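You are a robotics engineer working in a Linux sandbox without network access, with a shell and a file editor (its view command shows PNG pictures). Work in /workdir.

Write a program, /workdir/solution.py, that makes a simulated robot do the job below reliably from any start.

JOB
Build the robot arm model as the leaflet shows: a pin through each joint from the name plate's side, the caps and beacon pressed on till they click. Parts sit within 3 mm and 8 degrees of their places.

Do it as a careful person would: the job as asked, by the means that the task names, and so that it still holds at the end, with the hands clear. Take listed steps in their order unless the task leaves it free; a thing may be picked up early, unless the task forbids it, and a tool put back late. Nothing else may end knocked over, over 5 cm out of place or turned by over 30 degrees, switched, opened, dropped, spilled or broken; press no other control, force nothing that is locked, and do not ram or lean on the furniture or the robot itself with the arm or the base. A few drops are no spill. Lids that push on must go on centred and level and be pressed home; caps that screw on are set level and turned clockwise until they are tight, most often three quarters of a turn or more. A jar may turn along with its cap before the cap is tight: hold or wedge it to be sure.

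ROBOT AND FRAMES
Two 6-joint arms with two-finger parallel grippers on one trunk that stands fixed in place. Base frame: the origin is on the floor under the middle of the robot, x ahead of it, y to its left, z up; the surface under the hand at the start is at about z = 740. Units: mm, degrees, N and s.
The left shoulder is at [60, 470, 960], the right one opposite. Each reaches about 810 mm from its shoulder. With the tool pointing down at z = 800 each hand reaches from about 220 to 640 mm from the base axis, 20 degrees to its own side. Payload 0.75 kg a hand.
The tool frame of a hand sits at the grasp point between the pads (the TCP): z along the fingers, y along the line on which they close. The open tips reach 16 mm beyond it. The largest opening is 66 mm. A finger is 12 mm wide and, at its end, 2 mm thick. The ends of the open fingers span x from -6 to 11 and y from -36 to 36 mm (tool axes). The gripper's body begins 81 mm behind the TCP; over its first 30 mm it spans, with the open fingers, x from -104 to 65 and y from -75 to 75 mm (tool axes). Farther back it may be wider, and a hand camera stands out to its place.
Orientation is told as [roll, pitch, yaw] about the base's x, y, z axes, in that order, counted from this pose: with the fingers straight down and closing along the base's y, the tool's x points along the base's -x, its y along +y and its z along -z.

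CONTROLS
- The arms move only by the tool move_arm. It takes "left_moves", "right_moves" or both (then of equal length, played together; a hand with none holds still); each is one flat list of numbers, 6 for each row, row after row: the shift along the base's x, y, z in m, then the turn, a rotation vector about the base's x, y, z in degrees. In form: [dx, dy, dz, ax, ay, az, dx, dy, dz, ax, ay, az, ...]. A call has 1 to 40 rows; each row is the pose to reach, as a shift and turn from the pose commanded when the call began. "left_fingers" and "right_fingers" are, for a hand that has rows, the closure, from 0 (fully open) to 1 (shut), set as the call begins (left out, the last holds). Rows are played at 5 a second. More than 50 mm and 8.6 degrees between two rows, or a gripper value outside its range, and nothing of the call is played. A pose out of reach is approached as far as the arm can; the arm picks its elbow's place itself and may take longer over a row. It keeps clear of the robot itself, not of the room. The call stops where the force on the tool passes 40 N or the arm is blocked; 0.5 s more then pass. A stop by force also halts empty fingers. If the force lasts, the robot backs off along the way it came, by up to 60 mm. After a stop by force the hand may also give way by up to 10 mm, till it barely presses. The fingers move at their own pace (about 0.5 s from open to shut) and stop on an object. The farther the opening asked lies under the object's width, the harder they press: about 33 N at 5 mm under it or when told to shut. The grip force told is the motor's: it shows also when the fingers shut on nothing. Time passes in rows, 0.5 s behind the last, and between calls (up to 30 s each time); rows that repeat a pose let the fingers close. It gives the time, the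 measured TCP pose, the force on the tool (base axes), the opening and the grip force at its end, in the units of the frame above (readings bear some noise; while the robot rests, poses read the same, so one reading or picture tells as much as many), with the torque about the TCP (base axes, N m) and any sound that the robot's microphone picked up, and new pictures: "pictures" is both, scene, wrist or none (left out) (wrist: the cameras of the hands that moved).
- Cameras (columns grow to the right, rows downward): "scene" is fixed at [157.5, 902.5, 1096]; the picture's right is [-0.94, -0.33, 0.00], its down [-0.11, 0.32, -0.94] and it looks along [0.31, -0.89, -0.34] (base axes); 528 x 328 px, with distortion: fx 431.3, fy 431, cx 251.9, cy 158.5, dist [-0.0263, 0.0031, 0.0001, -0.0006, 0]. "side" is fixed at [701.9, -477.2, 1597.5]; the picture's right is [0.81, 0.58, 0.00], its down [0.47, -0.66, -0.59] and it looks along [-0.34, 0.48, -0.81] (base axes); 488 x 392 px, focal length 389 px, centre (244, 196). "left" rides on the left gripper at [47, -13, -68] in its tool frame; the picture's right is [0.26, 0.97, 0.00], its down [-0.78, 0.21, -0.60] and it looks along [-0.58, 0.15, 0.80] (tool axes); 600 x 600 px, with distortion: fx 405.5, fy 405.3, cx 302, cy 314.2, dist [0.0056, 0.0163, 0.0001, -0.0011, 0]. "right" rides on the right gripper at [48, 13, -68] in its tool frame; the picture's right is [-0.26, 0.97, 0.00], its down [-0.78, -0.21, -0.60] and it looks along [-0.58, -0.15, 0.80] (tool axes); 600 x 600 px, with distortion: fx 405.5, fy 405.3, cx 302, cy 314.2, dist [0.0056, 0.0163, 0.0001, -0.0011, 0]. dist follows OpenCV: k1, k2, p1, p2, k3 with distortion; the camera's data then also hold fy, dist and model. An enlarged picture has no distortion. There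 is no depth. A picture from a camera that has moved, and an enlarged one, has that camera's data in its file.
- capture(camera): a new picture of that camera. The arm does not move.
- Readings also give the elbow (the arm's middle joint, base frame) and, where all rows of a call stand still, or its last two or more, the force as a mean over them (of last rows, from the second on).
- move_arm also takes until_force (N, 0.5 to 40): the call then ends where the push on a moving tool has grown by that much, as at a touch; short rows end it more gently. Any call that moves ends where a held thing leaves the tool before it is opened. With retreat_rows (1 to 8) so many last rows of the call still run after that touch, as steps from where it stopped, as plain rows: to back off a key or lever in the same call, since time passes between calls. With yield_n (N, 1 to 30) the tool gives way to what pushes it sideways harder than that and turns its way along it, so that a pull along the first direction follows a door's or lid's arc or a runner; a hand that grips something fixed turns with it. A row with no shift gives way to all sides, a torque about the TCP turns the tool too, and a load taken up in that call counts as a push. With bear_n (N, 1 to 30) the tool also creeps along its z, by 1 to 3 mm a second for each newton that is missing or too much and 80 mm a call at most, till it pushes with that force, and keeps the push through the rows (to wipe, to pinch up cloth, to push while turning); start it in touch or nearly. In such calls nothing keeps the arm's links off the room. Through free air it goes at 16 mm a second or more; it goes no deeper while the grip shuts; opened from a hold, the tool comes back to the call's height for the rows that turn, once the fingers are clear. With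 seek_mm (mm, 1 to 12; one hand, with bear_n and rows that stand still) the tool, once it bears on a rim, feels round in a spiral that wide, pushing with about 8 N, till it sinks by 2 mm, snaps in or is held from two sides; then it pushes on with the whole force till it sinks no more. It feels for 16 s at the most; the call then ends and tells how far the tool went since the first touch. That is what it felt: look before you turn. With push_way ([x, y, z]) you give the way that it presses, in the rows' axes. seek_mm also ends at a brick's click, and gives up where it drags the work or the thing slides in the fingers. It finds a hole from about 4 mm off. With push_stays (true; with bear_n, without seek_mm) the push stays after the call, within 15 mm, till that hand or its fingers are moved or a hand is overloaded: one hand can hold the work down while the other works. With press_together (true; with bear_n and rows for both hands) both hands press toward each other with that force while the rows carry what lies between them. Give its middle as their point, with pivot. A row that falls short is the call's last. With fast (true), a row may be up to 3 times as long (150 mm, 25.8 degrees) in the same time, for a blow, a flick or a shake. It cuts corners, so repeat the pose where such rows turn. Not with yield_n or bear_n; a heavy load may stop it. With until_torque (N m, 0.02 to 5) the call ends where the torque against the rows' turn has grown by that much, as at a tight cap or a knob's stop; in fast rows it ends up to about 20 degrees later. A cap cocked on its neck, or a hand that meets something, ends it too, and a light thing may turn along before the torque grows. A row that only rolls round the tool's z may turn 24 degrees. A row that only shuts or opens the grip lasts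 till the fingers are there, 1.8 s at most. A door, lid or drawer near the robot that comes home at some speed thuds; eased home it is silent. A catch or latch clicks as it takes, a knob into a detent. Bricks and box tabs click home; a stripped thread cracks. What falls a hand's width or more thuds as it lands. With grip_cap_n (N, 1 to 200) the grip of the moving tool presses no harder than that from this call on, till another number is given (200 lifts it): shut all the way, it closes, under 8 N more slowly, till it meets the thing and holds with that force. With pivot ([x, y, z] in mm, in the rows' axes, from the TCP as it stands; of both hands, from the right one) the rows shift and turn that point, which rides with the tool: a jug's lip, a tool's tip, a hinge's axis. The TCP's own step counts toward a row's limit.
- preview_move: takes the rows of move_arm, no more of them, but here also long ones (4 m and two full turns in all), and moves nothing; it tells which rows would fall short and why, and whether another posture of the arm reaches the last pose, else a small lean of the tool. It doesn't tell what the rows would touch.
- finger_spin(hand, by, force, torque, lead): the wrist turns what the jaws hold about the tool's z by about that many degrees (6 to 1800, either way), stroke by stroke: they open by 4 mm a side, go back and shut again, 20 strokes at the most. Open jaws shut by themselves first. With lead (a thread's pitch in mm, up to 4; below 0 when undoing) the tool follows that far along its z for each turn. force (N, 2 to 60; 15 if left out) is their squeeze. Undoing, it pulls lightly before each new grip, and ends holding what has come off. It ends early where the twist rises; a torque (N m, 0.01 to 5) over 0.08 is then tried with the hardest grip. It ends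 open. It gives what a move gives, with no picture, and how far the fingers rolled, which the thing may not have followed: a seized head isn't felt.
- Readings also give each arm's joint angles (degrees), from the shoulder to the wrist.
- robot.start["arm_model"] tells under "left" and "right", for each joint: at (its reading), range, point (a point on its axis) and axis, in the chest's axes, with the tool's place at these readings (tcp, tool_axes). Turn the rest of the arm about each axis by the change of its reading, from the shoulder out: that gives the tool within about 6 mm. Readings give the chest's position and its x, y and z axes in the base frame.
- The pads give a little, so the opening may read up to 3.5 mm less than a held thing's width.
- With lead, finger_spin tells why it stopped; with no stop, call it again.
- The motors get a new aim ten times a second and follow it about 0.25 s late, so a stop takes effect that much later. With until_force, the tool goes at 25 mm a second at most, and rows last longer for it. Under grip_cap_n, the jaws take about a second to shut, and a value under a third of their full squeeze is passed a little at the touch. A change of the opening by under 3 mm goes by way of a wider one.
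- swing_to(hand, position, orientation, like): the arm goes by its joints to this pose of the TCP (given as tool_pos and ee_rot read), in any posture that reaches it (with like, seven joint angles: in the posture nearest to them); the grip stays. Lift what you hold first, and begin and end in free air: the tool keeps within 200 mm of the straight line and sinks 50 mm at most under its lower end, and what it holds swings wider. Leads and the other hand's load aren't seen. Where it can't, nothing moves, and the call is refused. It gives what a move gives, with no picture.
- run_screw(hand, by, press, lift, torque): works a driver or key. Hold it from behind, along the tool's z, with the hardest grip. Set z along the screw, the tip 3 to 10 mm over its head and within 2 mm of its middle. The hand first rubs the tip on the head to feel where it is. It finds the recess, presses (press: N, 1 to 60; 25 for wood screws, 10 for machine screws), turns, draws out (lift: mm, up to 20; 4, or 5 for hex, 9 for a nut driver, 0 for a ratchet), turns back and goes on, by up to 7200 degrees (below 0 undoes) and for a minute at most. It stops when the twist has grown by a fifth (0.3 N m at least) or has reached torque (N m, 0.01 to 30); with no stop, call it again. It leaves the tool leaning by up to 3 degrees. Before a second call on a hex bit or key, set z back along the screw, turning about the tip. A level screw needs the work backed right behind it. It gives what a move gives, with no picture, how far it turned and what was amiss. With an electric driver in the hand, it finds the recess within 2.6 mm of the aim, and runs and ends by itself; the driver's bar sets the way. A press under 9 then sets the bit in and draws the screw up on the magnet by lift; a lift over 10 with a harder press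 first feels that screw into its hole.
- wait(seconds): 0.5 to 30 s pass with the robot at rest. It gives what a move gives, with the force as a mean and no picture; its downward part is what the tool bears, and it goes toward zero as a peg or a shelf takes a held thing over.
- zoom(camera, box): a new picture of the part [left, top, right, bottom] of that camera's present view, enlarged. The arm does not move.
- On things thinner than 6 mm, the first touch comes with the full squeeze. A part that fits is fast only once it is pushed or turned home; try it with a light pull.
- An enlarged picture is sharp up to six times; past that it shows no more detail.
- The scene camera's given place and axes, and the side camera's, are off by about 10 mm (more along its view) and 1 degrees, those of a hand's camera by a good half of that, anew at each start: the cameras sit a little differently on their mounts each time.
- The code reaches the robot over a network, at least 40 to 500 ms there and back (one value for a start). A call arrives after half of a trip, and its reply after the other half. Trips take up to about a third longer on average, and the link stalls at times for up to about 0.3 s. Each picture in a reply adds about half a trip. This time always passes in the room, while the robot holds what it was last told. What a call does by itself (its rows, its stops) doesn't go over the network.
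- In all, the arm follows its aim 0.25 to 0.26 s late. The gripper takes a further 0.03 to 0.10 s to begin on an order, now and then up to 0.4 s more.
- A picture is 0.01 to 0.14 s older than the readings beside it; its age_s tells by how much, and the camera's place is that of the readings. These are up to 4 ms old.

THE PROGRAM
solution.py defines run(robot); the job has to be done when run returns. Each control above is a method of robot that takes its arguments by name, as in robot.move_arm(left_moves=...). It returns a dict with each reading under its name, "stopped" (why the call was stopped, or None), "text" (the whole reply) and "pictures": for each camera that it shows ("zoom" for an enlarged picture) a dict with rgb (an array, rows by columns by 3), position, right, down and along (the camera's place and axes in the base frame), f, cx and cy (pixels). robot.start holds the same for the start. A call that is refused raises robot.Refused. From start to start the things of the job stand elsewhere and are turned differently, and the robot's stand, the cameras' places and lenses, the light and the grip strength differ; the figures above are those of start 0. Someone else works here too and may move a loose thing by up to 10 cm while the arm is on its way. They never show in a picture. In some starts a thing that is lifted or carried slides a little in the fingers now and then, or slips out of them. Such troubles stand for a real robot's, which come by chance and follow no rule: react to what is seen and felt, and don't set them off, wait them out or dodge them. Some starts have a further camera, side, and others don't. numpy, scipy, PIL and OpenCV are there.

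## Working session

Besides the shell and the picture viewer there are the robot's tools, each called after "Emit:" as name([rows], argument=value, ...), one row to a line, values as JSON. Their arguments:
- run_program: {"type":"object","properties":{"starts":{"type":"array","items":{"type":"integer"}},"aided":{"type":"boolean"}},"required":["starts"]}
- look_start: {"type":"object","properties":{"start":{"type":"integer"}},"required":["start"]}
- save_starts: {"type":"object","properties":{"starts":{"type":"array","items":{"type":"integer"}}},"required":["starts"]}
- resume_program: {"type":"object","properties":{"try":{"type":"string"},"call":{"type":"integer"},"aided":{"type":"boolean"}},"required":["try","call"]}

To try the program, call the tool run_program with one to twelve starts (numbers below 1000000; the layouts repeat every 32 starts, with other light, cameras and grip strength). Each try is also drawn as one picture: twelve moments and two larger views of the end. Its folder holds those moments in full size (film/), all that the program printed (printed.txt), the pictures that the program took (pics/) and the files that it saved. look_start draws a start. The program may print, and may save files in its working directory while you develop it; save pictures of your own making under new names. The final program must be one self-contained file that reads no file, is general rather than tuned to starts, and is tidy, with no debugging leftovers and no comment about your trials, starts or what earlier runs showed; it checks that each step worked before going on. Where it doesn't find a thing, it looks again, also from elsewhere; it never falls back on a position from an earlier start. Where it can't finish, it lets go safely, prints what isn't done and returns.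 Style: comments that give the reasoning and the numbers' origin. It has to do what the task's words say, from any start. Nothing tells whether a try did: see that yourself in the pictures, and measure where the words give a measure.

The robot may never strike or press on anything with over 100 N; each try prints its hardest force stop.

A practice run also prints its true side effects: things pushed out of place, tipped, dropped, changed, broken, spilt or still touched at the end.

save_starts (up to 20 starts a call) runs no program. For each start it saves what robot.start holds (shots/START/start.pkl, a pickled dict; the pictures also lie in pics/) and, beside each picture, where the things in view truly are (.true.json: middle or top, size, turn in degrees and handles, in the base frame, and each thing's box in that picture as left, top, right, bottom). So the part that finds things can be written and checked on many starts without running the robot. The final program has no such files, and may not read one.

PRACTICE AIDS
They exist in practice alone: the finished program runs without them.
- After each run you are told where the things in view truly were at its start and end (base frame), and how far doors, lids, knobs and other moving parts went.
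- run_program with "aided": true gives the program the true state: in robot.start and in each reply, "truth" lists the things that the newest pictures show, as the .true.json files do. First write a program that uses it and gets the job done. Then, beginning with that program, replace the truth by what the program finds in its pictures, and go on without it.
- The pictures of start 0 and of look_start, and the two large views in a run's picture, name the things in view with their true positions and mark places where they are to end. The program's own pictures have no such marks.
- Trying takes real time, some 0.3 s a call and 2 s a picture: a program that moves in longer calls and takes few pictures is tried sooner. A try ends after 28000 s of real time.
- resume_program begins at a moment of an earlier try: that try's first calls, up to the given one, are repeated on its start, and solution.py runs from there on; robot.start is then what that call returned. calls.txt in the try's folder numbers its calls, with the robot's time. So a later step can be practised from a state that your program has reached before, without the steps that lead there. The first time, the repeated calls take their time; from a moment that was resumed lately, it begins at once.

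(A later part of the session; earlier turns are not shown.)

```bash
cd /workdir && cat src/e_plan.py | sed -n 1,514p | head -c 29500
```

```text
from d_see import *


# ----------------------------------------------------------------------------
# Planning: which hand takes a part, how, and by what way.
# ----------------------------------------------------------------------------

def packed(xs, ys, zs, radius):
    """Balls (x, y, z, radius) that fill a box, corners included."""
    spans = [np.linspace(a + 0.6 * radius, b - 0.6 * radius, math.ceil((b - a) / radius / 1.3)) for a, b in (xs, ys, zs)]
    return np.array([(*centre, radius) for centre in itertools.product(*spans)])


KNUCKLE = (-28, 26), (8, 38), (-81, -48)   # what joins a finger to its rail


def finger_balls():
    balls = list(packed(*KNUCKLE, 12))
    for share in np.linspace(0, 1, 14) ** 1.3:
        a, b, d, c = FINGER[:4] + (FINGER[4:] - FINGER[:4]) * share
        for p, q in ((a, b), (b, c), (c, d), (d, a)):
            balls += [(*point, 2 * share) for point in np.linspace(p, q, int(norm(q - p) / (3 + 5 * share)) + 1, endpoint=False)]
    return np.array(balls)


BODY_BALLS = np.vstack([packed(*block) for block in HAND_BODY])
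FINGER_BALLS = finger_balls()
STAND_OFF = 70.0   # from this far back along its fingers a hand has a good view of what it is to grip
HUNG = 2.5         # pins and caps are let go this far short of their seats, and squeezed home together
# Where the base's middle is best put (x, y, heading), and how far off that may be.  By the arms' reach, only there can
# the right hand, which alone gets at the pins and caps, work on both sides of the model while the left one helps.
WORK_PLACE, WORK_LEEWAY = np.array([372, -10, -100]), np.array([35, 35, 15])
SPARE = 15.0       # the fingers open this much wider than what they are to grip


@functools.lru_cache(32)
def hand_balls(width):
    return np.vstack([BODY_BALLS] + [(FINGER_BALLS + (0, width / 2, 0, 0)) * (1, s, 1, 1) for s in (1, -1)])


@functools.cache
def hand_shape(width, opening):
    """All that a hand takes up while its fingers move between two widths."""
    swept = [np.vstack([(solid + (0, w / 2, 0)) * (1, s, 1) for w in (width, opening)]) for solid in (FINGER, box(*KNUCKLE)) for s in (1, -1)]
    return Shape(swept + [box(*spans) for *spans, _ in HAND_BODY], spacing=100)


def skin(thing):
    """A thing's edges as balls."""
    points = thing.shape.edge[::max(1, len(thing.shape.edge) // 250)]
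    return np.c_[points, np.zeros(len(points))]


def carried(poses, balls):
    """The balls at each of the poses."""
    poses = np.asarray(poses)
    centres = balls[:, :3] @ np.swapaxes(poses[..., :3, :3], -1, -2) + poses[..., None, :3, 3]
    return np.concatenate([centres, np.broadcast_to(balls[:, 3:], centres.shape[:-1] + (1,))], -1)


def facing(arm, eye, target, roll=0.0):
    """The tool pose that has the camera at `eye` and the target in the free part of its picture, above the fingertips."""
    R = rot(Z, heading(eye - arm.shoulder) + roll) @ np.diag([-1.0, 1, -1])
    R = turn_onto(R @ (-0.23, 0.06 * arm.side, 1), target - eye) @ R
    return pose(R, eye - R @ arm.design_mount[:3, 3])


class Grasp:
    """The tool's pose in a thing's frame, the width between the pads, and how much wider than that the thing may prove."""

    def __init__(self, tool, width, cost=0.0, slack=0.0):
        self.tool, self.width, self.cost, self.slack = tool, width, cost, slack
        self.opening = min(width + SPARE + slack, OPEN)

    def clears(self, thing):
        """Whether nothing but the pads touches the thing."""
        balls = np.vstack([carried(self.tool, hand_balls(min(self.width + 1.5 + 1.5 * self.slack, OPEN - 2))),
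                           carried(self.tool @ shift(z=-20), hand_balls(self.opening))])
        return (thing.shape.distance(balls[:, :3], 31) > balls[:, 3]).all()

    def coming(self, tool):
        return carried([tool @ shift(z=-back) for back in (0, 12, 30, STAND_OFF)], hand_balls(self.opening))


@functools.cache
def grasps(thing):
    """All ways to grip a thing squarely at its holds.  The very tips of the fingers hold least well."""
    found, turns = [], range(0, 360, 5 if len(thing.shape.solids) == 1 or thing.round else 10)
    for (point, line, width, cost), way, turn, reach in itertools.product(thing.holds, (1, -1)[:2 - thing.round], turns, (5, 9, 13, 15)):
        R = turn_onto(Y, way * line) @ rot(Y, turn)
        found.append(Grasp(pose(R, point - R @ (PAD, 0, reach)), width, cost + (reach / 13) ** 4))
    return [grasp for grasp in found if grasp.clears(thing)]


def choice_of_grasps(thing):
    """A thing that is in a hand already leaves no choice."""
    return [Grasp(inv(thing.local), thing.parent.width + 1)] if isinstance(thing.parent, Arm) else grasps(thing)


def rough_grasps(thing):
    """Ways to grip a thing askew, good enough to fetch it from where no hand gets at it squarely."""
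    up = thing.pose[2, :3]
    found = [Grasp(turned_about(twin @ g.tool, rot(up, turn), apply(twin @ g.tool, (PAD, 0, 9))), g.width, g.cost + abs(turn) / 4, 12)
             for g in grasps(thing) for twin in thing.twins[:2] for turn in (-33, -22, -11, 11, 22, 33) if (twin @ g.tool)[:3, 2] @ up < -0.3]
    return [grasp for grasp in found if grasp.clears(thing)]


def pinches(top, bottom):
    """Grasps along a pin's axis between two heights."""
    R = turn_onto(Y, Z)
    return [Grasp(pose(R @ rot(Z, turn), (0, 0, (top + bottom) / 2)) @ shift(-PAD - 1, 0, -reach), top - bottom + 2, reach / 5)
            for turn in (0, 180) for reach in (5, 11)]


def pokes(top):
    """Poses in which the fingertips, a little apart, touch the end of a round thing."""
    found = []
    for lean in range(-60, 61, 15):
        R = rot(Y, 180 + lean)
        tips = FINGER[:4:2] @ R.T
        found.append(Grasp(pose(R, (-tips[:, 0].mean(), 0, top - tips[:, 2].min())), 8 - SPARE, abs(lean) / 45))
    return found


class Station:
    """A pose, in the room or on a mate, in which a thing is picked up or let go, and the straight way by which it leaves or comes."""

    def __init__(self, local, away=50 * Z, mate=None):
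        self.local, self.local_away, self.mate = local, away, mate

    @property
    def pose(self):
        return self.mate.pose @ self.local if self.mate else self.local

    @property
    def away(self):
        return self.mate.pose[:3, :3] @ self.local_away if self.mate else self.local_away


class Leg:
    """One carry: an arm and its grasp, the tool's poses at both ends, and the station where it ends (None: the other hand)."""

    def __init__(self, arm, grasp, first, last=None, station=None):
        self.arm, self.grasp, self.first, self.last, self.station = arm, grasp, first, last, station


class Planner:
    def __init__(self, kit, arms):
        self.kit, self.arms = kit, arms
        self.work_place = WORK_PLACE
        self.base_path = []   # poses through which the base has yet to slide

    def others(self, *ignored):
        """All that is in the way, but for these things and what they carry."""
        return [t for t in self.kit.things if t.known and not any(link in ignored for link in t.chain)]

    def room(self, balls, things, enough=20.0):
        """The least distance of each set of balls from the table, the walls, the robot's platform and the things."""
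        points, radius = balls[..., :3].reshape(-1, 3), balls[..., 3].ravel()
        x, y, z = points.T
        far = np.minimum.reduce([z - TABLE, 915 - x, y + 605, np.maximum(x - 178, z - 842), radius + enough])
        for thing in things:
            near = np.flatnonzero(((points - thing.middle) ** 2).sum(1) < (thing.shape.radius + radius + enough) ** 2)
            if len(near):
                inside = apply(inv(thing.pose), points[near])
                far[near] = np.minimum(far[near], thing.shape.distance(inside, enough + radius[near].max()))
        return (far - radius).reshape(balls.shape[:-1]).min(-1)

    def arm_balls(self, arm, path, width):
        """Forearm, hand and load of an arm along a path of joint angles."""
        elbow, wrist, tools = arm.frames(path)
        balls = np.vstack([BODY_BALLS, hand_balls(width)[len(BODY_BALLS)::3]] + ([carried(arm.held.local, skin(arm.held)[::3])] if arm.held else []))
        link = np.stack([np.c_[wrist + (elbow - wrist) * share, np.full(len(path), 45.0)] for share in np.linspace(0, 1, 7)], 1)
        return np.concatenate([carried(tools, balls), link], 1)

    def arm_room(self, arm, path, width, elbow_room=0.0):
        balls = self.arm_balls(arm, path, width)
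        other = self.arms[arm is self.arms[0]]
        theirs = self.arm_balls(other, other.q[None], other.width)[0]
        apart = [(cdist(ours[:, :3], theirs[:, :3]) - ours[:, 3:] - theirs[:, 3]).min() for ours in balls]
        return np.minimum(self.room(balls, self.others(*self.arms)), np.array(apart) - elbow_room)

    def route(self, arm, goal, width):
        """Joint angles by which an arm gets to a pose, clear of everything.  Tipping the shoulder back lifts the hand."""
        start, (end, awkward) = arm.q, arm.joints_for(goal, 4)
        if np.isinf(awkward):
            raise Trouble(f"the {arm.name} arm does not reach there")
        ends = self.arm_room(arm, np.array([start, end]), width)
        places = arm.tool_at([start, end])[:, :3, 3]

        @functools.cache
        def free(a, b, room=18):
            path = np.linspace(a, b, int(np.abs(np.subtract(b, a)) @ (10, 10, 7, 3, 4, 2) / 22) + 2)
            away = cdist(arm.tool_at(path)[:, :3, 3], places)
            return (self.arm_room(arm, path, width) > np.minimum((ends - 1 + room / 180 * away).min(1), room)).all()

        def lifted(q, by, drawn_in):
            return np.clip(q + by * np.array([0, -1 - drawn_in, 1.4 * drawn_in, 0, 0, 0]), LOWEST, HIGHEST) if by else q

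        behind, awkward = arm.joints_for(goal @ shift(z=-50))
        for near, drawn_in in itertools.product([end, behind] if awkward < np.inf else [end], (0, 0.7)):
            for a, b in sorted(itertools.product((0, 6, 13, 22, 34), repeat=2), key=sum):
                corners = [tuple(q) for q in (start, lifted(start, a, drawn_in), lifted(near, b, drawn_in), near, end)]
                if all(p == q or free(p, q) for p, q in zip(corners, corners[1:])):
                    return np.array(list(dict.fromkeys(corners)))
        # Else ways are grown at random from both ends till two of them meet.
        trees = [[tuple(start)]], [[tuple(end)]]
        for k in range(500):
            aim = lifted(RANDOM.normal((start, end)[RANDOM.integers(2)], 25), 25, 0)
            way = min(trees[k % 2], key=lambda w: norm(aim - w[-1]))
            new = tuple(way[-1] + unit(aim - way[-1]) * RANDOM.uniform(4, 20))
            if free(way[-1], new, 13):
                trees[k % 2].append(way + [new])
                out, back = (min(tree, key=lambda w: norm(np.subtract(new, w[-1]))) for tree in trees)
                if free(out[-1], back[-1], 13):
                    return np.array(out + back[::-1])
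        raise Trouble(f"the {arm.name} arm finds no free way there")

    def viewpoint(self, point, distance, arms, things=(), unlike=()):
        """An arm and a pose from which it sees what these things have round a point, and not from where `unlike` look."""
        choices = []
        for bearing, height, farther in itertools.product(range(0, 360, 20), (15, 30, 45, 60, 75), (0, 80)):
            way = rot(Z, bearing) @ rot(Y, -height) @ X
            eye = point + (distance + farther) * way
            for arm in arms:
                tools = np.array([facing(arm, eye, point, roll) for roll in range(-90, 91, 30)])
                joints, awkward = arm.joints_for(tools)
                costs = awkward + norm(joints - arm.q) / 100 + sum(4 * (way @ unit(other - point)) ** 4 for other in unlike)
                costs += farther / 50 + (0 if things else 4 * (1 - way[2]) ** 1.5)
                choices += [(costs[k], arm, joints[k], eye) for k in np.argsort(costs)[:2] if costs[k] < np.inf]
        best = np.inf, None, None
        for cost, arm, q, eye in sorted(choices, key=lambda c: c[0]):
            if cost < best[0] and self.arm_room(arm, q[None], OPEN, 60)[0] > 18:
                cost += sum(8 * self.share_hidden(thing, point, eye, arm) for thing in things)
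                best = min(best, (cost, arm, arm.tool_at(q)), key=lambda b: b[0])
        if not best[1]:
            raise Trouble("no hand gets a view of the place")
        return best[1:]

    def share_hidden(self, thing, point, eye, arm):
        """How much of a thing's edges near a point the other hand and the other things hide from an arm's eye."""
        edges = apply(thing.pose, thing.shape.edge[thing.shape.visible_edges(apply(inv(thing.pose), eye))[0]])
        edges = edges[np.argsort(norm(edges - point))[:160:4]]
        other = self.arms[arm is self.arms[0]]
        balls, rays = self.arm_balls(other, other.q[None], other.width)[0], unit(edges - eye)
        ahead = np.clip(rays @ (balls[:, :3] - eye).T, 0, norm(edges - eye)[:, None] + 200)
        hidden = (norm(eye + rays[:, None] * ahead[..., None] - balls[:, :3]) < balls[:, 3] + 4 * (balls[:, 3] > 0)).any(1)
        for t in self.kit.things:
            if t.known and t is not thing and norm(t.middle - point) < t.shape.radius + 120:
                hidden |= t.shape.hides(apply(inv(t.pose), eye), apply(inv(t.pose), edges - 2 * rays))
        return hidden.mean()

    def effort(self, arm, tools, away):
        """How awkward it is to work at (arrays of) tool poses, to come there and to leave."""
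        lifted = tools.copy()
        lifted[..., :3, 3] += away
        lean = np.degrees(np.arccos(np.clip(-tools[..., 2, 2], -1, 1)))
        return sum(arm.joints_for(T)[1] for T in (tools, lifted, tools @ shift(z=-STAND_OFF))) / 2 + (lean / 45) ** 2

    def tightness(self, thing, tool, grasp, away):
        """What it costs to have so little room round the hand as it comes, grips and leaves (inf: it would touch)."""
        leaving = carried([moved(tool, away * share) for share in (0, 0.3, 0.6, 1)], hand_balls(grasp.width + 1))
        room = self.room(np.concatenate([grasp.coming(tool), leaving]), [t for t in self.others() if t is not thing], 5).min()
        return (5 - room) ** 2 / 12 if room > 0.8 else np.inf

    def free_stations(self, thing, rests=None, above=0.0):
        """Poses in which a thing can be laid down on free parts of the table."""
        grid = np.array(list(itertools.product(range(250, 680, 25), range(-450, 451, 25), [TABLE + 3])))
        things = self.others(thing)
        taken = np.vstack([carried(t.pose, skin(t)) for t in things] + [carried(T, skin(self.kit.base)) for T in self.base_path])[:, :2]
        free = cKDTree(taken).query(grid[:, :2])[0] > max(thing.shape.radius + 8, 40)
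        for t in things:
            free &= t.shape.distance(apply(inv(t.pose), grid)) > 0
        grid = grid[free]
        # Where both arms reach, and where each works best.
        wanted = [(400, 0), (520, 0), (300, 170), (300, -170), (430, 330), (430, -330)]
        spots = {tuple(grid[norm(grid[:, :2] - spot).argmin()]) for spot in wanted if len(grid)}
        yaws = range(0, 360, 360 if thing.round else 20)
        return [Station(moved(thing.lying(rot(Z, yaw) @ rest, spot), above * Z))
                for spot in spots for rest in rests or thing.rests[:thing.steady] for yaw in yaws]

    def reach_costs(self, thing, stations, options):
        """The tool's poses in a thing's frame, by twin and grasp, and their costs by station, arm, twin and grasp."""
        own = thing.twins[:, None] @ np.array([g.tool for g in options])
        lowest = np.vstack([BODY_BALLS, np.c_[np.vstack(fingers_at(OPEN / 2)), np.zeros(16)]])
        cost = np.full((len(stations), 2) + own.shape[:2], np.inf, np.float32)
        # A hand should see the point where its part meets the mate; its camera takes in 36 degrees to each side.
        tips = [np.linalg.inv(own @ arm.design_mount) @ np.r_[thing.tip - 10 * Z, 1] for arm in self.arms]
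        blind = [np.clip(np.degrees(np.arctan2(np.abs(p[..., :2]).max(-1), p[..., 2])) - 30, 0, 20) / 4 for p in tips]
        for s, station in enumerate(stations):
            tools = station.pose @ own
            clear = (tools[..., 2, :3] @ lowest[:, :3].T - lowest[:, 3]).min(-1) + tools[..., 2, 3] > TABLE - 1
            for a, arm in enumerate(self.arms):
                cost[s, a][clear] = self.effort(arm, tools[clear], station.away) + bool(station.mate) * blind[a][clear]
        return own, cost + np.array([g.cost / 2 for g in options], np.float32)

    def carry(self, thing, options, ends, stops=(), lift=50):
        """The best series of carries that takes a thing to one of the ends, laying it down at stops where need be.

        Reach is worked out for all grasps at all stations; room is checked only for those that the best series uses.
        """
        if not options:
            return [], np.inf
        stations = [Station(thing.pose, lift * Z), *stops, *ends]
        own, cost = self.reach_costs(thing, stations, options)
        checked = set()
        if thing.parent in self.arms:
            cost[0] = np.inf
            cost[0, self.arms.index(thing.parent), 0, 0], checked = 0, {(0, 0, 0)}
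        least, first_end = cost.min(2), 1 + len(stops)
        for _ in range(1500):
            # What it costs to finish from each station, with no carry more, with one, with two and with three.
            left = [np.where(np.arange(len(stations)) >= first_end, 0, np.inf).astype(np.float32)]
            for _ in range(3 if stops else 1):
                holding = (least + left[-1][:, None, None]).min(0)
                left.append(np.minimum(left[0], (least + holding).min((1, 2)) + 3))
            if np.isinf(left[-1][0]):
                break
            legs, s, sound = [], 0, True
            while s < first_end:
                total = least[s] + least + left[-2 - len(legs)][:, None, None]
                total[0] = np.inf
                after, a, g = np.unravel_index(total.argmin(), total.shape)
                tools = []
                for k in (s, after):
                    twin = cost[k, a, :, g].argmin()
                    tools.append(stations[k].pose @ own[twin, g])
                    if (k, twin, g) not in checked:
                        checked.add((k, twin, g))
                        cost[k, :, twin, g] += self.tightness(thing, tools[-1], options[g], stations[k].away)
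                        least[k], sound = cost[k].min(1), False
                legs.append(Leg(self.arms[a], options[g], *tools, stations[after]))
                s = after
            if sound:
                return legs, left[-1][0] - 3
        return [], np.inf

    def grips(self, thing, station, arm):
        """The ways in which an arm can hold a thing at a station: (cost, grasp, the tool's pose)."""
        options = grasps(thing)
        own, cost = self.reach_costs(thing, [station], options)
        tools, cost = station.pose @ own, cost[0, self.arms.index(arm)]
        found = [(cost[twin, g] + self.tightness(thing, tools[twin, g], options[g], station.away), options[g], tools[twin, g])
                 for g, twin in enumerate(cost.argmin(0)) if cost[twin, g] < 10]
        return [grip for grip in found if grip[0] < np.inf]

    def meeting(self, thing, tools):
        """A pose in free air in which both arms hold a thing at ease, given each one's tool in the thing's frame."""
        poses = np.tile(np.eye(4), (3000, 1, 1))
        poses[:, :3, :3] = Rotation.random(len(poses), RANDOM).as_matrix()
        poses[:, :3, 3] = RANDOM.uniform((300, -150, 930), (580, 150, 1130), (len(poses), 3))
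        costs, joints = 0, {}
        for arm, tool in tools.items():
            both = poses[:, None] @ np.array([tool, tool @ shift(z=-STAND_OFF)])
            joints[arm], awkward = arm.joints_for(both)
            costs = costs + awkward.sum(1) + both[:, 0, :3, 2] @ (0, 2 * arm.side, 1)   # each from its own side, and from above
        for k in np.argsort(costs)[:80]:
            balls = np.vstack([carried(poses[k], skin(thing)), *(np.vstack(self.arm_balls(arm, joints[arm][k], OPEN)) for arm in tools)])
            if costs[k] < 4 and self.room(balls, self.others(thing), 50) > 45:
                return poses[k]

    def hand_over(self, thing):
        """The best way to bring a part to its seat by passing it from hand to hand, which also turns it any way."""
        best, seat = ([], np.inf), self.seat(thing)
        for giver, taker in (self.arms, self.arms[::-1]):
            firsts = [(0, *choice_of_grasps(thing), giver.tool)] if giver.held else [] if taker.held else self.grips(thing, Station(thing.pose), giver)
            firsts = [(*grip, inv(thing.pose) @ grip[2]) for grip in firsts]
            lasts = [(*grip, twin @ grip[1].tool) for grip in (self.grips(thing, seat, taker) if firsts else ())
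                     for twin in thing.twins[::3 if thing.round else 1]]
            if not lasts:
                continue
            # Pairs whose hands and fingertips are far apart are the likeliest to keep clear of each other.
            hands, tips = (cdist(*([apply(grip[3], z * Z) for grip in side] for side in (firsts, lasts))) for z in (-100, 10))
            costs = np.add.outer(*([grip[0] for grip in side] for side in (firsts, lasts))) + 4 * np.exp(-tips / 20) + (140 / hands.clip(1)) ** 4
            for i, j in zip(*np.unravel_index(np.argsort(costs, None)[:2500], costs.shape)):
                (_, first, picked, given), (_, last, seated, taken), cost = firsts[i], lasts[j], costs[i, j] + 3
                if cost > best[1] - 0.5:
                    break
                balls = np.vstack(last.coming(inv(given) @ taken)[::2])
                room = (hand_shape(first.width, first.opening).distance(balls[:, :3], 45) - balls[:, 3]).min()
                cost += max(12 - room, 0) ** 2 / 16
                if room > 3 and cost < best[1] - 0.5 and (T := self.meeting(thing, {giver: given, taker: taken})) is not None:
                    best = [Leg(giver, first, picked, T @ given), Leg(taker, last, T @ taken, seated, seat)], cost
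        return best

    def seat(self, thing):
        short = HUNG * (thing in self.kit.pins + self.kit.caps)
        return Station(thing.seat @ shift(z=short), thing.seat[:3, 2] * (thing.depth + min(20, 4 + thing.depth + 3 * short)), thing.mate)

    def way_to_seat(self, thing):
        """Straight if that is easy, else by way of the table or of the other hand."""
        ways = [self.carry(thing, choice_of_grasps(thing), [self.seat(thing)])]
        if ways[0][1] > (14 if thing.parent else 8):   # what comes from a tray would roll or topple on the table
            legs, cost = self.carry(thing, choice_of_grasps(thing), [self.seat(thing)], self.free_stations(thing))
            ways.append((legs, cost + 6 * bool(thing.parent)))
            if ways[1][1] > 8:
                ways.append(self.hand_over(thing))
        self.cost = [round(float(w[1]), 1) for w in ways]#DEV
        return min(ways, key=lambda way: way[1])[0]

    def way_aside(self, thing):
        stations = self.free_stations(thing)
        return self.carry(thing, grasps(thing), stations)[0] or self.carry(thing, rough_grasps(thing), stations)[0]

    def stroke(self, thing):
        """How fingertips can bear on top of a part and draw it nearer over free table; best by one end, which turns it too."""
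        tips, choices = np.vstack(fingers_at(6)), []
        for twin, (point, *_) in itertools.product(thing.twins[:2], thing.holds):
            above = apply(thing.pose @ twin, point) + np.arange(45, 0, -0.5)[:, None] * Z
            for top in above[thing.shape.distance(apply(inv(thing.pose), above)) <= 0][:1]:
                for arm, lean, roll in itertools.product(self.arms, range(20, 55, 8), (0, -50, 50)):
                    outward = rot(Z, heading(top - arm.shoulder))
                    R = outward @ rot(Y, 180 - lean) @ rot(Z, roll)
                    tool = pose(R, top + 3 * Z - R @ tips[tips @ R[2] < (tips @ R[2]).min() + 0.1].mean(0))
                    for aside in range(-60, 61, 30) if arm.joints_for(tool)[1] < np.inf else ():
                        way = rot(Z, aside) @ outward @ (-50 * X)
                        cost = self.effort(arm, tool, way) + (abs(aside) + abs(roll)) / 50 - norm((top - thing.middle)[:2]) / 20
                        choices.append((cost, way, Leg(arm, Grasp(inv(thing.pose) @ tool, 6 - SPARE), tool)))
        for cost, way, leg in sorted(choices, key=lambda c: c[0]):
            swept = carried([moved(thing.pose, share * way + 3 * Z) for share in (0.3, 0.6, 1)], skin(thing))
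            if min(self.room(swept, self.others(thing)).min(), self.room(leg.grasp.coming(leg.first), [thing]).min()) > 1 \
                    and cost + self.tightness(thing, leg.first, leg.grasp, way) < np.inf:
                return leg, way
        raise Trouble(f"no hand gets at the {thing.name}")

    def loose_parts(self, near):
        """The other parts that lie within a finger's breadth or two of this one, nearest first."""
        far = {t: cdist(*(carried(part.pose, skin(part))[:, :2] for part in (t, near))).min() for t in self.others(near) if t.mate and not t.parent}
        return sorted((t for t in far if far[t] < 28), key=far.get)

    def lying_on(self, thing):
        """The parts that would be lifted along with this one."""
        lifted = carried([moved(thing.pose, up * Z) for up in range(6, 50, 4)], skin(thing))
        return [t for t in self.loose_parts(thing) if t.middle[2] > thing.middle[2] and self.room(lifted, [t]).min() < 0.5]

    def poke(self, thing, arms):
        """A pose in which a hand's fingertips stand against the top of a round thing."""
        options = pokes(thing.shape.high[2])
        tools = thing.pose @ thing.twins[:, None] @ np.array([g.tool for g in options])
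        choices = []
        for arm in arms:
            joints, awkward = arm.joints_for(tools[:, :, None] @ np.array([shift(z=-6), shift(z=-STAND_OFF)]))
            # The camera sees most from above the fingers.
            costs = awkward.sum(2) + [g.cost for g in options] + tools[..., 2, 2] - tools[..., 2, 0]
            choices += [(costs[k, g], joints[k, g], Leg(arm, options[g], tools[k, g])) for k, g in np.argwhere(costs < np.inf)]
        for _, joints, leg in sorted(choices, key=lambda c: c[0]):
            if self.arm_room(leg.arm, joints, leg.grasp.opening, 35).min() > 2.5:
                return leg
        raise Trouble(f"no hand gets behind the {thing.name}")

    def base_way(self):
        """Poses through which to slide the base to near its best place, and the loose parts that lie in that way.

        The way has two corners and an end, each (x, y, heading); it is improved by random trial on a map of the table.
        """
        base, things = self.kit.base, self.others(self.kit.base)
        x, y = np.mgrid[0:900:CELL, -600:600:CELL]
        fixed, loose = x - 195, np.zeros(x.shape, int)   # the distance from what has to stay; a bit for each loose part
        for k, thing in enumerate(things):
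            free = np.ones(x.shape, np.uint8)
            for solid in thing.shape.solids:
                cv2.fillConvexPoly(free, cv2.convexHull(np.round((apply(thing.pose, solid)[:, 1::-1] + (600, 0)) / CELL).astype(np.int32)), 0)
            far = cv2.distanceTransform(free, cv2.DIST_L2, 5) * CELL
            if thing.mate and not thing.parent:
                loose |= (far < 16) << k
            else:
                fixed = np.minimum(fixed, far)
        centre = base.shape.middle * (1, 1, 0)
        rim = (base.shape.edge[base.shape.edge[:, 2] < 0.1] - centre)[::4] @ (1, 1j, 0)
        start = np.r_[base.middle[:2], heading(base.pose[:, 0])]

        def filled(ways):
            corners = np.concatenate([np.broadcast_to(start, ways[:, :1].shape), ways], 1)
            return np.linspace(corners[:, :-1], corners[:, 1:], 21, axis=2)[:, :, 1:].reshape(len(ways), -1, 3)

        def judged(ways):
            path = filled(ways)
            swept = (path[..., :1] + 1j * (path[..., 1:2] + 600) + rim * np.exp(1j * np.radians(path[..., 2:]))) / CELL
            cells = np.clip(swept.real.round().astype(int), 0, len(x) - 1), np.clip(swept.imag.round().astype(int), 0, x.shape[1] - 1)
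            room, hit = fixed[cells].min(2), np.bitwise_or.reduce(loose[cells], (1, 2))[:, None] >> np.arange(len(things)) & 1
            off = ways[:, -1] - self.work_place
            off[:, 2] = (off[:, 2] + 180) % 360 - 180
            # The hands that set the name plate and the beacon need this much room between the model and the robot's platform.
            plate, plate_end, beacon = ways[:, -1, 0] + np.outer((62 - 174j, -8 - 174j, -77 - 32j), np.exp(1j * np.radians(ways[:, -1, 2]))).real
            cramped = np.maximum.reduce([182 - plate, 182 - plate_end, 342 - beacon]).clip(0)
            place = ((off / WORK_LEEWAY) ** 2).sum(1) + (cramped / 3) ** 2 + np.exp(-room[:, -1] / 15) * 4
            way = norm(np.diff(path, axis=1) * (1, 1, 1.5)).sum(1) / 400 + ((10 - room).clip(0) ** 2 * 10 + np.exp(-room / 15) * 3).mean(1)
            return place + way + 1.5 * hit.sum(1), hit

        ways = np.array([np.linspace(start, self.work_place + (0, 0, turn), 4)[1:] for turn in (0, 360)])
        for spread in np.geomspace(70, 2, 24):
            tried = ways[RANDOM.integers(len(ways), size=300)] + RANDOM.normal(0, spread, (300, 3, 3)) * (
```

```bash
cd /workdir && tail -32 src/e_plan.py; cat src/c_arm.py
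```

```text
            # The hands that set the name plate and the beacon need this much room between the model and the robot's platform.
            plate, plate_end, beacon = ways[:, -1, 0] + np.outer((62 - 174j, -8 - 174j, -77 - 32j), np.exp(1j * np.radians(ways[:, -1, 2]))).real
            cramped = np.maximum.reduce([182 - plate, 182 - plate_end, 342 - beacon]).clip(0)
            place = ((off / WORK_LEEWAY) ** 2).sum(1) + (cramped / 3) ** 2 + np.exp(-room[:, -1] / 15) * 4
            way = norm(np.diff(path, axis=1) * (1, 1, 1.5)).sum(1) / 400 + ((10 - room).clip(0) ** 2 * 10 + np.exp(-room / 15) * 3).mean(1)
            return place + way + 1.5 * hit.sum(1), hit

        ways = np.array([np.linspace(start, self.work_place + (0, 0, turn), 4)[1:] for turn in (0, 360)])
        for spread in np.geomspace(70, 2, 24):
            tried = ways[RANDOM.integers(len(ways), size=300)] + RANDOM.normal(0, spread, (300, 3, 3)) * (RANDOM.random((300, 3, 3)) < 0.5)
            ways = np.vstack([ways, tried])
            ways = ways[np.argsort(judged(ways)[0])[:30]]
        path = np.array([pose(rot(Z, yaw), (px, py, TABLE)) @ shift(*-centre) for px, py, yaw in filled(ways[:1])[0]])
        return path, list(itertools.compress(things, judged(ways[:1])[1][0]))

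    def drag(self, path):
        """The grip by which a hand takes the base farthest along a path, and through how many of its poses."""
        base = self.kit.base
        moves, choices, best = np.array([base.pose, *path]) @ inv(base.pose), [], (np.inf,)
        for handle in (t for t in (base, self.kit.shoulder, self.kit.cube) if base in t.chain):
            for arm, twin, grasp in itertools.product(self.arms, handle.twins[:2], grasps(handle)):
                tools = moves @ handle.pose @ twin @ grasp.tool
                effort = np.maximum.accumulate(self.effort(arm, tools, 0 * Z)) + grasp.cost + 6 * (handle is self.kit.cube)
                choices.append((effort[1:] - 12 * np.arange(1, len(moves)) / len(path), handle, arm, grasp, tools))
        for costs, handle, arm, grasp, tools in sorted(choices, key=lambda c: c[0].min()):
            if costs.min() < best[0] and costs.min() + (tight := self.tightness(handle, tools[0], grasp, 0 * Z)) < best[0]:
                clear = np.minimum.accumulate(self.room(carried(tools[1:], BODY_BALLS), self.others(base)) > 8)
                costs = np.where(clear, costs + tight, np.inf)
                best = min(best, (costs.min(), handle, Leg(arm, grasp, tools[0]), costs.argmin() + 1), key=lambda b: b[0])
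        if np.isinf(best[0]):
            raise Trouble("no hand can slide the base")
        return best[1:]
from b_parts import *


# ----------------------------------------------------------------------------
# The arms.  Link lengths and ranges are those of robot.start["arm_model"].
# ----------------------------------------------------------------------------

UPPER_LINK, FORE_LINK, HAND_LINK = np.array([59.5, 0, 300]), 300.0, 199.7
OPEN = 66.0
PAD = 2.5   # the pads' middle, along the tool's x
# Ranges in use: inside the joints' own, and clear of the stretched elbow (11.2) and the straight wrist (0).
LOWEST, HIGHEST = np.array([-100, -60, 21, -168, 9, -169]), np.array([100, 68.5, 160, 168, 120, 169])
# A finger in tool axes, y counted from its pad outward; fitted to the hand cameras' pictures of it.
FINGER = np.array([(8.81, -0.12, 17.67), (8.81, 1.55, 17.67), (-1.12, -0.12, 16.74), (-1.12, 1.55, 16.74),
                   (20.3, 6.41, -42.52), (20.3, 29.48, -42.52), (-24.24, 6.41, -46.7), (-24.24, 29.48, -46.7)])
# The fingers' rail, the wrist, the motor's housing and the camera: spans in tool axes, and a size of ball to fill them with.
HAND_BODY = [((-30, 30), (-75, 75), (-115, -81), 15), ((-35, 35), (-35, 35), (-225, -115), 30),
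             ((-104, -30), (-25, 25), (-160, -95), 18), ((30, 66), (-35, 35), (-110, -58), 13)]


def fingers_at(width):
    return [(FINGER + (0, width / 2, 0)) * (1, s, 1) for s in (1, -1)]


class Trouble(Exception):
    """A step did not go as meant."""


def spins(axis, degrees):
    """Rotation matrices about y (axis 1) or z (axis 2) for an array of angles."""
    a = np.radians(degrees)
    i, j = (2, 0) if axis == 1 else (0, 1)
    R = np.zeros(np.shape(a) + (3, 3))
    R[..., axis, axis], R[..., i, i], R[..., j, j], R[..., j, i], R[..., i, j] = 1, np.cos(a), np.cos(a), np.sin(a), -np.sin(a)
    return R


def squared_up(R):
    U, _, V = np.linalg.svd(R)
    return U @ V


class Arm:
    """One arm: its geometry, where it truly is, and what its friction is doing."""

    def __init__(self, name):
        self.name = name
        self.side = s = 1 if name == "left" else -1
        self.signs = np.array([-s, 1, 1, -s, 1, -s])
        self.shoulder = np.array([60, 470 * s, 960])
        # The camera's place on the hand by design; each start's own is found from the fingers in its picture.
        self.design_mount = pose(squared_up(np.c_[[.256 * s, .967, 0], [-.776, .205 * s, -.597], [-.577, .152 * s, .802]]),
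                                 (47.3, -12.5 * s, -68))
        self.mount = self.design_mount
        self.offsets = np.zeros(6)   # true joint angles less their readings
        self.usual = np.zeros(6)     # the part of the offsets that is the same in all postures
        self.white = None            # gains that take the colour cast out of this hand's pictures
        self.jaws = Thing(name + " jaws", Shape(fingers_at(OPEN + 0.1), spacing=1), ("black",))
        self.chain = [self]
        self.reading, self.width, self.force = None, OPEN, np.zeros(3)
        self.aim = None              # the joint angles commanded, None when unknown
        self.way = np.zeros(6)       # per joint, -1 to 1: on which side of its friction the command stands
        self.trim = np.zeros((2, 6))
        self.held = None
        self.opening = OPEN          # how far the fingers have room to open where they are
        self.way_out = None          # the pose to which the hand backs out of a tight place

    def frames(self, q):
        """Elbow, wrist and tool pose for (arrays of) joint angles."""
        q = np.asarray(q, float)
        upper = spins(2, q[..., 0]) @ spins(1, q[..., 1])
        fore = upper @ spins(1, q[..., 2])
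        elbow = self.shoulder + upper @ UPPER_LINK
        wrist = elbow + fore[..., 2] * FORE_LINK
        T = np.zeros(q.shape[:-1] + (4, 4))
        T[..., :3, :3] = fore @ spins(2, q[..., 3]) @ spins(1, q[..., 4]) @ spins(2, q[..., 5])
        T[..., :3, 3], T[..., 3, 3] = wrist + T[..., :3, 2] * HAND_LINK, 1
        return elbow, wrist, T

    def tool_at(self, q):
        return self.frames(q)[2]

    def joints_for(self, T, leeway=0.0):
        """True joint angles for (arrays of) tool poses, and how awkward each is (inf: out of range by over `leeway`)."""
        w = T[..., :3, 3] - T[..., :3, 2] * HAND_LINK - self.shoulder
        link, crank = norm(UPPER_LINK), math.atan2(UPPER_LINK[0], UPPER_LINK[2])
        cos = np.clip((norm(w) ** 2 - link ** 2 - FORE_LINK ** 2) / (2 * link * FORE_LINK), -1, 1)
        bend = np.arccos(cos)
        lean = np.arctan2(norm(w[..., :2]), w[..., 2]) - np.arctan2(FORE_LINK * np.sin(bend), link + FORE_LINK * cos)
        waist = np.arctan2(w[..., 1], w[..., 0])
        M = np.swapaxes(spins(2, np.degrees(waist)) @ spins(1, np.degrees(lean + bend)), -1, -2) @ T[..., :3, :3]
        q = np.degrees(np.stack([waist, lean - crank, bend + crank, np.arctan2(M[..., 1, 2], M[..., 0, 2]),
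                                 np.arccos(np.clip(M[..., 2, 2], -1, 1)), np.arctan2(M[..., 2, 1], -M[..., 2, 0])], -1))
        room = np.minimum(q - self.offsets - LOWEST, HIGHEST - q + self.offsets)
        awkward = (np.clip(1 - room / (10, 8, 25, 60, 22, 15), 0, 1) ** 2).sum(-1) * 4
        return q, np.where(room.min(-1) > -leeway, awkward, np.inf)

    def own_steps(self, q):
        """Steps of the tool in its own axes, for a degree of each joint."""
        T, *others = self.tool_at(q + 0.01 * np.eye(7, 6, -1))
        return np.array([own_step(T, other) for other in others]).T / 0.01

    @property
    def q(self):
        return self.reading + self.offsets

    @property
    def tool(self):
        return self.tool_at(self.q)

    pose = tool

    @property
    def pads(self):
        return self.tool @ shift(PAD, 0, 10)

    def read(self, reply):
        self.width, self.force = reply[self.name + "_width"], np.array(reply[self.name + "_contact_force"])
        self.reading = np.delete(reply[self.name + "_joint angles"], 2) * self.signs
        # The angles are told to 0.1 degree, up to 1 mm at the tool: the pose reading gives the finer digits.
        R = Rotation.from_euler("xyz", reply[self.name + "_ee_rot"], degrees=True).as_matrix() * (-1, 1, -1)
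        miss, J = own_step(self.tool_at(self.reading), pose(R, reply[self.name + "_tool_pos"])), self.own_steps(self.reading)
        self.reading = self.reading + np.linalg.solve(J.T @ J + np.eye(6), J.T @ miss)

    def lead(self, q, way):
        """By how much the command has to stand ahead of the joints to move them in the given ways.

        Each joint sags under its load, and friction is a dead band about that.  The shoulder's is by far the
        widest: some 20 mm at the tool.  The figures are fitted to free moves; `trim` follows this robot's own.
        """
        elbow, wrist, tool = self.frames(q + 0.01 * np.eye(7, 6, -1))
        height = 1.3 * elbow[:, 2] + 3.05 * wrist[:, 2] + tool[:, 2, 3] - 7 * tool[:, 2, 0]
        load = (height[1:] - height[0]) / 0.01
        band = (0.13, 0.405 + 0.0187 * abs(load[1]), 0.375, 0.115, 0.17, 0.16) + self.trim[1]
        return load * (0, 0.036, 0.019, 0.132, 0.065, 1.08) + self.trim[0] + way * band

    def learn_friction(self, travel):
        """Only a joint that has just slid tells of its friction, and as each move bears 0.6 mm of noise, little at a time."""
        miss = np.clip(self.aim - self.reading - self.lead(self.q, self.way), -0.6, 0.6)
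        self.trim = self.trim + (travel * self.way > 0.5) * miss * (0.01, 0.06, 0.02, 0.01, 0.01, 0.01) * [np.ones(6), self.way]

    def commands(self, path):
        """Commands that make the joints follow a path.  A joint turns back only where that is worth it."""
        rows, turned_at = [], self.q
        for q in path:
            travel = q - turned_at
            going = (travel * self.way > 0) | (np.abs(travel) > (0.04, 0.06, 0.1, 0.1, 0.1, 0.1))
            self.way, turned_at = np.where(going, np.sign(travel), self.way), np.where(going, q, turned_at)
            rows.append(q - self.offsets + self.lead(q, self.way))
        return rows


class Rig:
    """The link to the robot."""

    def __init__(self, robot):
        self.robot = robot
        self.left, self.right = self.arms = Arm("left"), Arm("right")
        self.clicks = 0
        self.note(robot.start)

    def other(self, arm):
        return self.right if arm is self.left else self.left

    def note(self, reply):
        for arm in self.arms:
            arm.read(reply)
        self.clicks += any(word in reply["text"].partition("heard:")[2][:80] for word in ("snap", "click"))
        return reply

    def regain_aim(self, arm):
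        """Rows count from the commanded pose, which is unknown at the start and after a stop; a swing sets it."""
        arm.way = np.zeros(6)
        aim = arm.reading + arm.lead(arm.q, arm.way)
        T = arm.tool_at(aim)
        angles = Rotation.from_matrix(T[:3, :3] * (-1, 1, -1)).as_euler("xyz", degrees=True)
        try:
            self.note(self.robot.swing_to(hand=arm.name, position=T[:3, 3].tolist(), orientation=angles.tolist(),
                                          like=np.insert(aim * arm.signs, 2, 0).tolist()))
        except self.robot.Refused:
            pass   # the aim is near enough for `trim` to take up the rest
        arm.aim = aim

    def send(self, arm, commands, width=None, free=True):
        """Play joint commands; `width` is the opening to take as they begin, `free` that nothing is touched."""
        aims, before = [arm.aim], arm.reading
        for command in commands:
            tools = arm.tool_at(np.linspace(aims[-1], command, 9))
            mm, degrees = 8 * np.max([gap(A, B) for A, B in zip(tools, tools[1:])], axis=0)
            aims += list(np.linspace(aims[-1], command, int(max(mm / 46, degrees / 8)) + 2)[1:])
        for first in range(1, len(aims), 40):
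            start = arm.tool_at(arm.aim)
            rows = [np.r_[(T - start)[:3, 3] / 1000, rotvec(T @ inv(start))] for T in arm.tool_at(aims[first:first + 40])]
            order = {arm.name + "_moves": np.ravel(rows).tolist()}
            if width is not None:
                order[arm.name + "_fingers"] = float(np.clip(1 - width / OPEN, 0, 1))
            reply = self.note(self.robot.move_arm(**order))
            arm.aim = aims[first:first + 40][-1]
            if reply["stopped"] or "commanded pose is now" in reply["text"]:
                for either in self.arms:
                    self.regain_aim(either)
                raise Trouble(f"the {arm.name} arm was stopped: {reply['stopped'] or 'out of reach'}")
        if free:
            arm.learn_friction(arm.reading - before)

    def follow(self, arm, path, width=None, free=True):
        commands = arm.commands(path)
        self.send(arm, commands + commands[-1:], width, free)

    def travel(self, arm, corners, width=None):
        """At full pace through a series of joint angles, easing in and out."""
        first, last = corners[1] - corners[0], corners[-2] - corners[-1]
        eased = [corners[-1] + last * min(share, share * 12 / (norm(last) + 1e-6)) for share in (0.4, 0.2, 0.07, 0)]
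        self.follow(arm, [corners[0] + first * min(0.2, 2 / (norm(first) + 1e-6)), *corners[1:-1], *eased], width)

    def trace(self, arm, poses, free):
        path, awkward = arm.joints_for(np.array(poses), 5)
        if np.abs(np.diff([arm.q, *path], axis=0)).max() > 25 or np.isinf(awkward[-1]):
            raise Trouble(f"the {arm.name} arm cannot go straight there")
        self.follow(arm, path, free=free)

    def line(self, arm, goal, pace=8.0, start=None, free=True):
        """Straight to a pose at about `pace` mm a row, easing off at the end; from `start`, if the hand is a little off it."""
        start = arm.tool if start is None else start
        mm, degrees = gap(start, goal)
        shares = np.sin(np.linspace(0, math.pi / 2, int(max(mm / pace, degrees / 4) * 1.3) + 3))
        self.trace(arm, [between(start, goal, share) for share in shares], free)

    def wiggle(self, arm, start, goal, radius):
        """Slowly along a line, circling round it: so a part works its way in where it would stick on a chamfer."""
        across = turn_onto(Z, (goal - start)[:3, 3])
        shares = np.linspace(0, 1, int(1.5 * gap(start, goal)[0]) + 7)
        self.trace(arm, [moved(between(start, goal, share), across @ rot(Z, 60 * k) @ X * radius * min(1, 8 * share, 5 - 5 * share))
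                         for k, share in enumerate(shares)], False)

    def grip(self, arm, width):
        """Open or shut the fingers with the arm standing still."""
        arm.way = arm.way * np.where(np.abs(arm.way) == 1, (1, 0.7, 0.7, 1, 1, 1), 1)
        self.send(arm, [arm.reading + arm.lead(arm.q, arm.way)] * 4, width, free=False)
```

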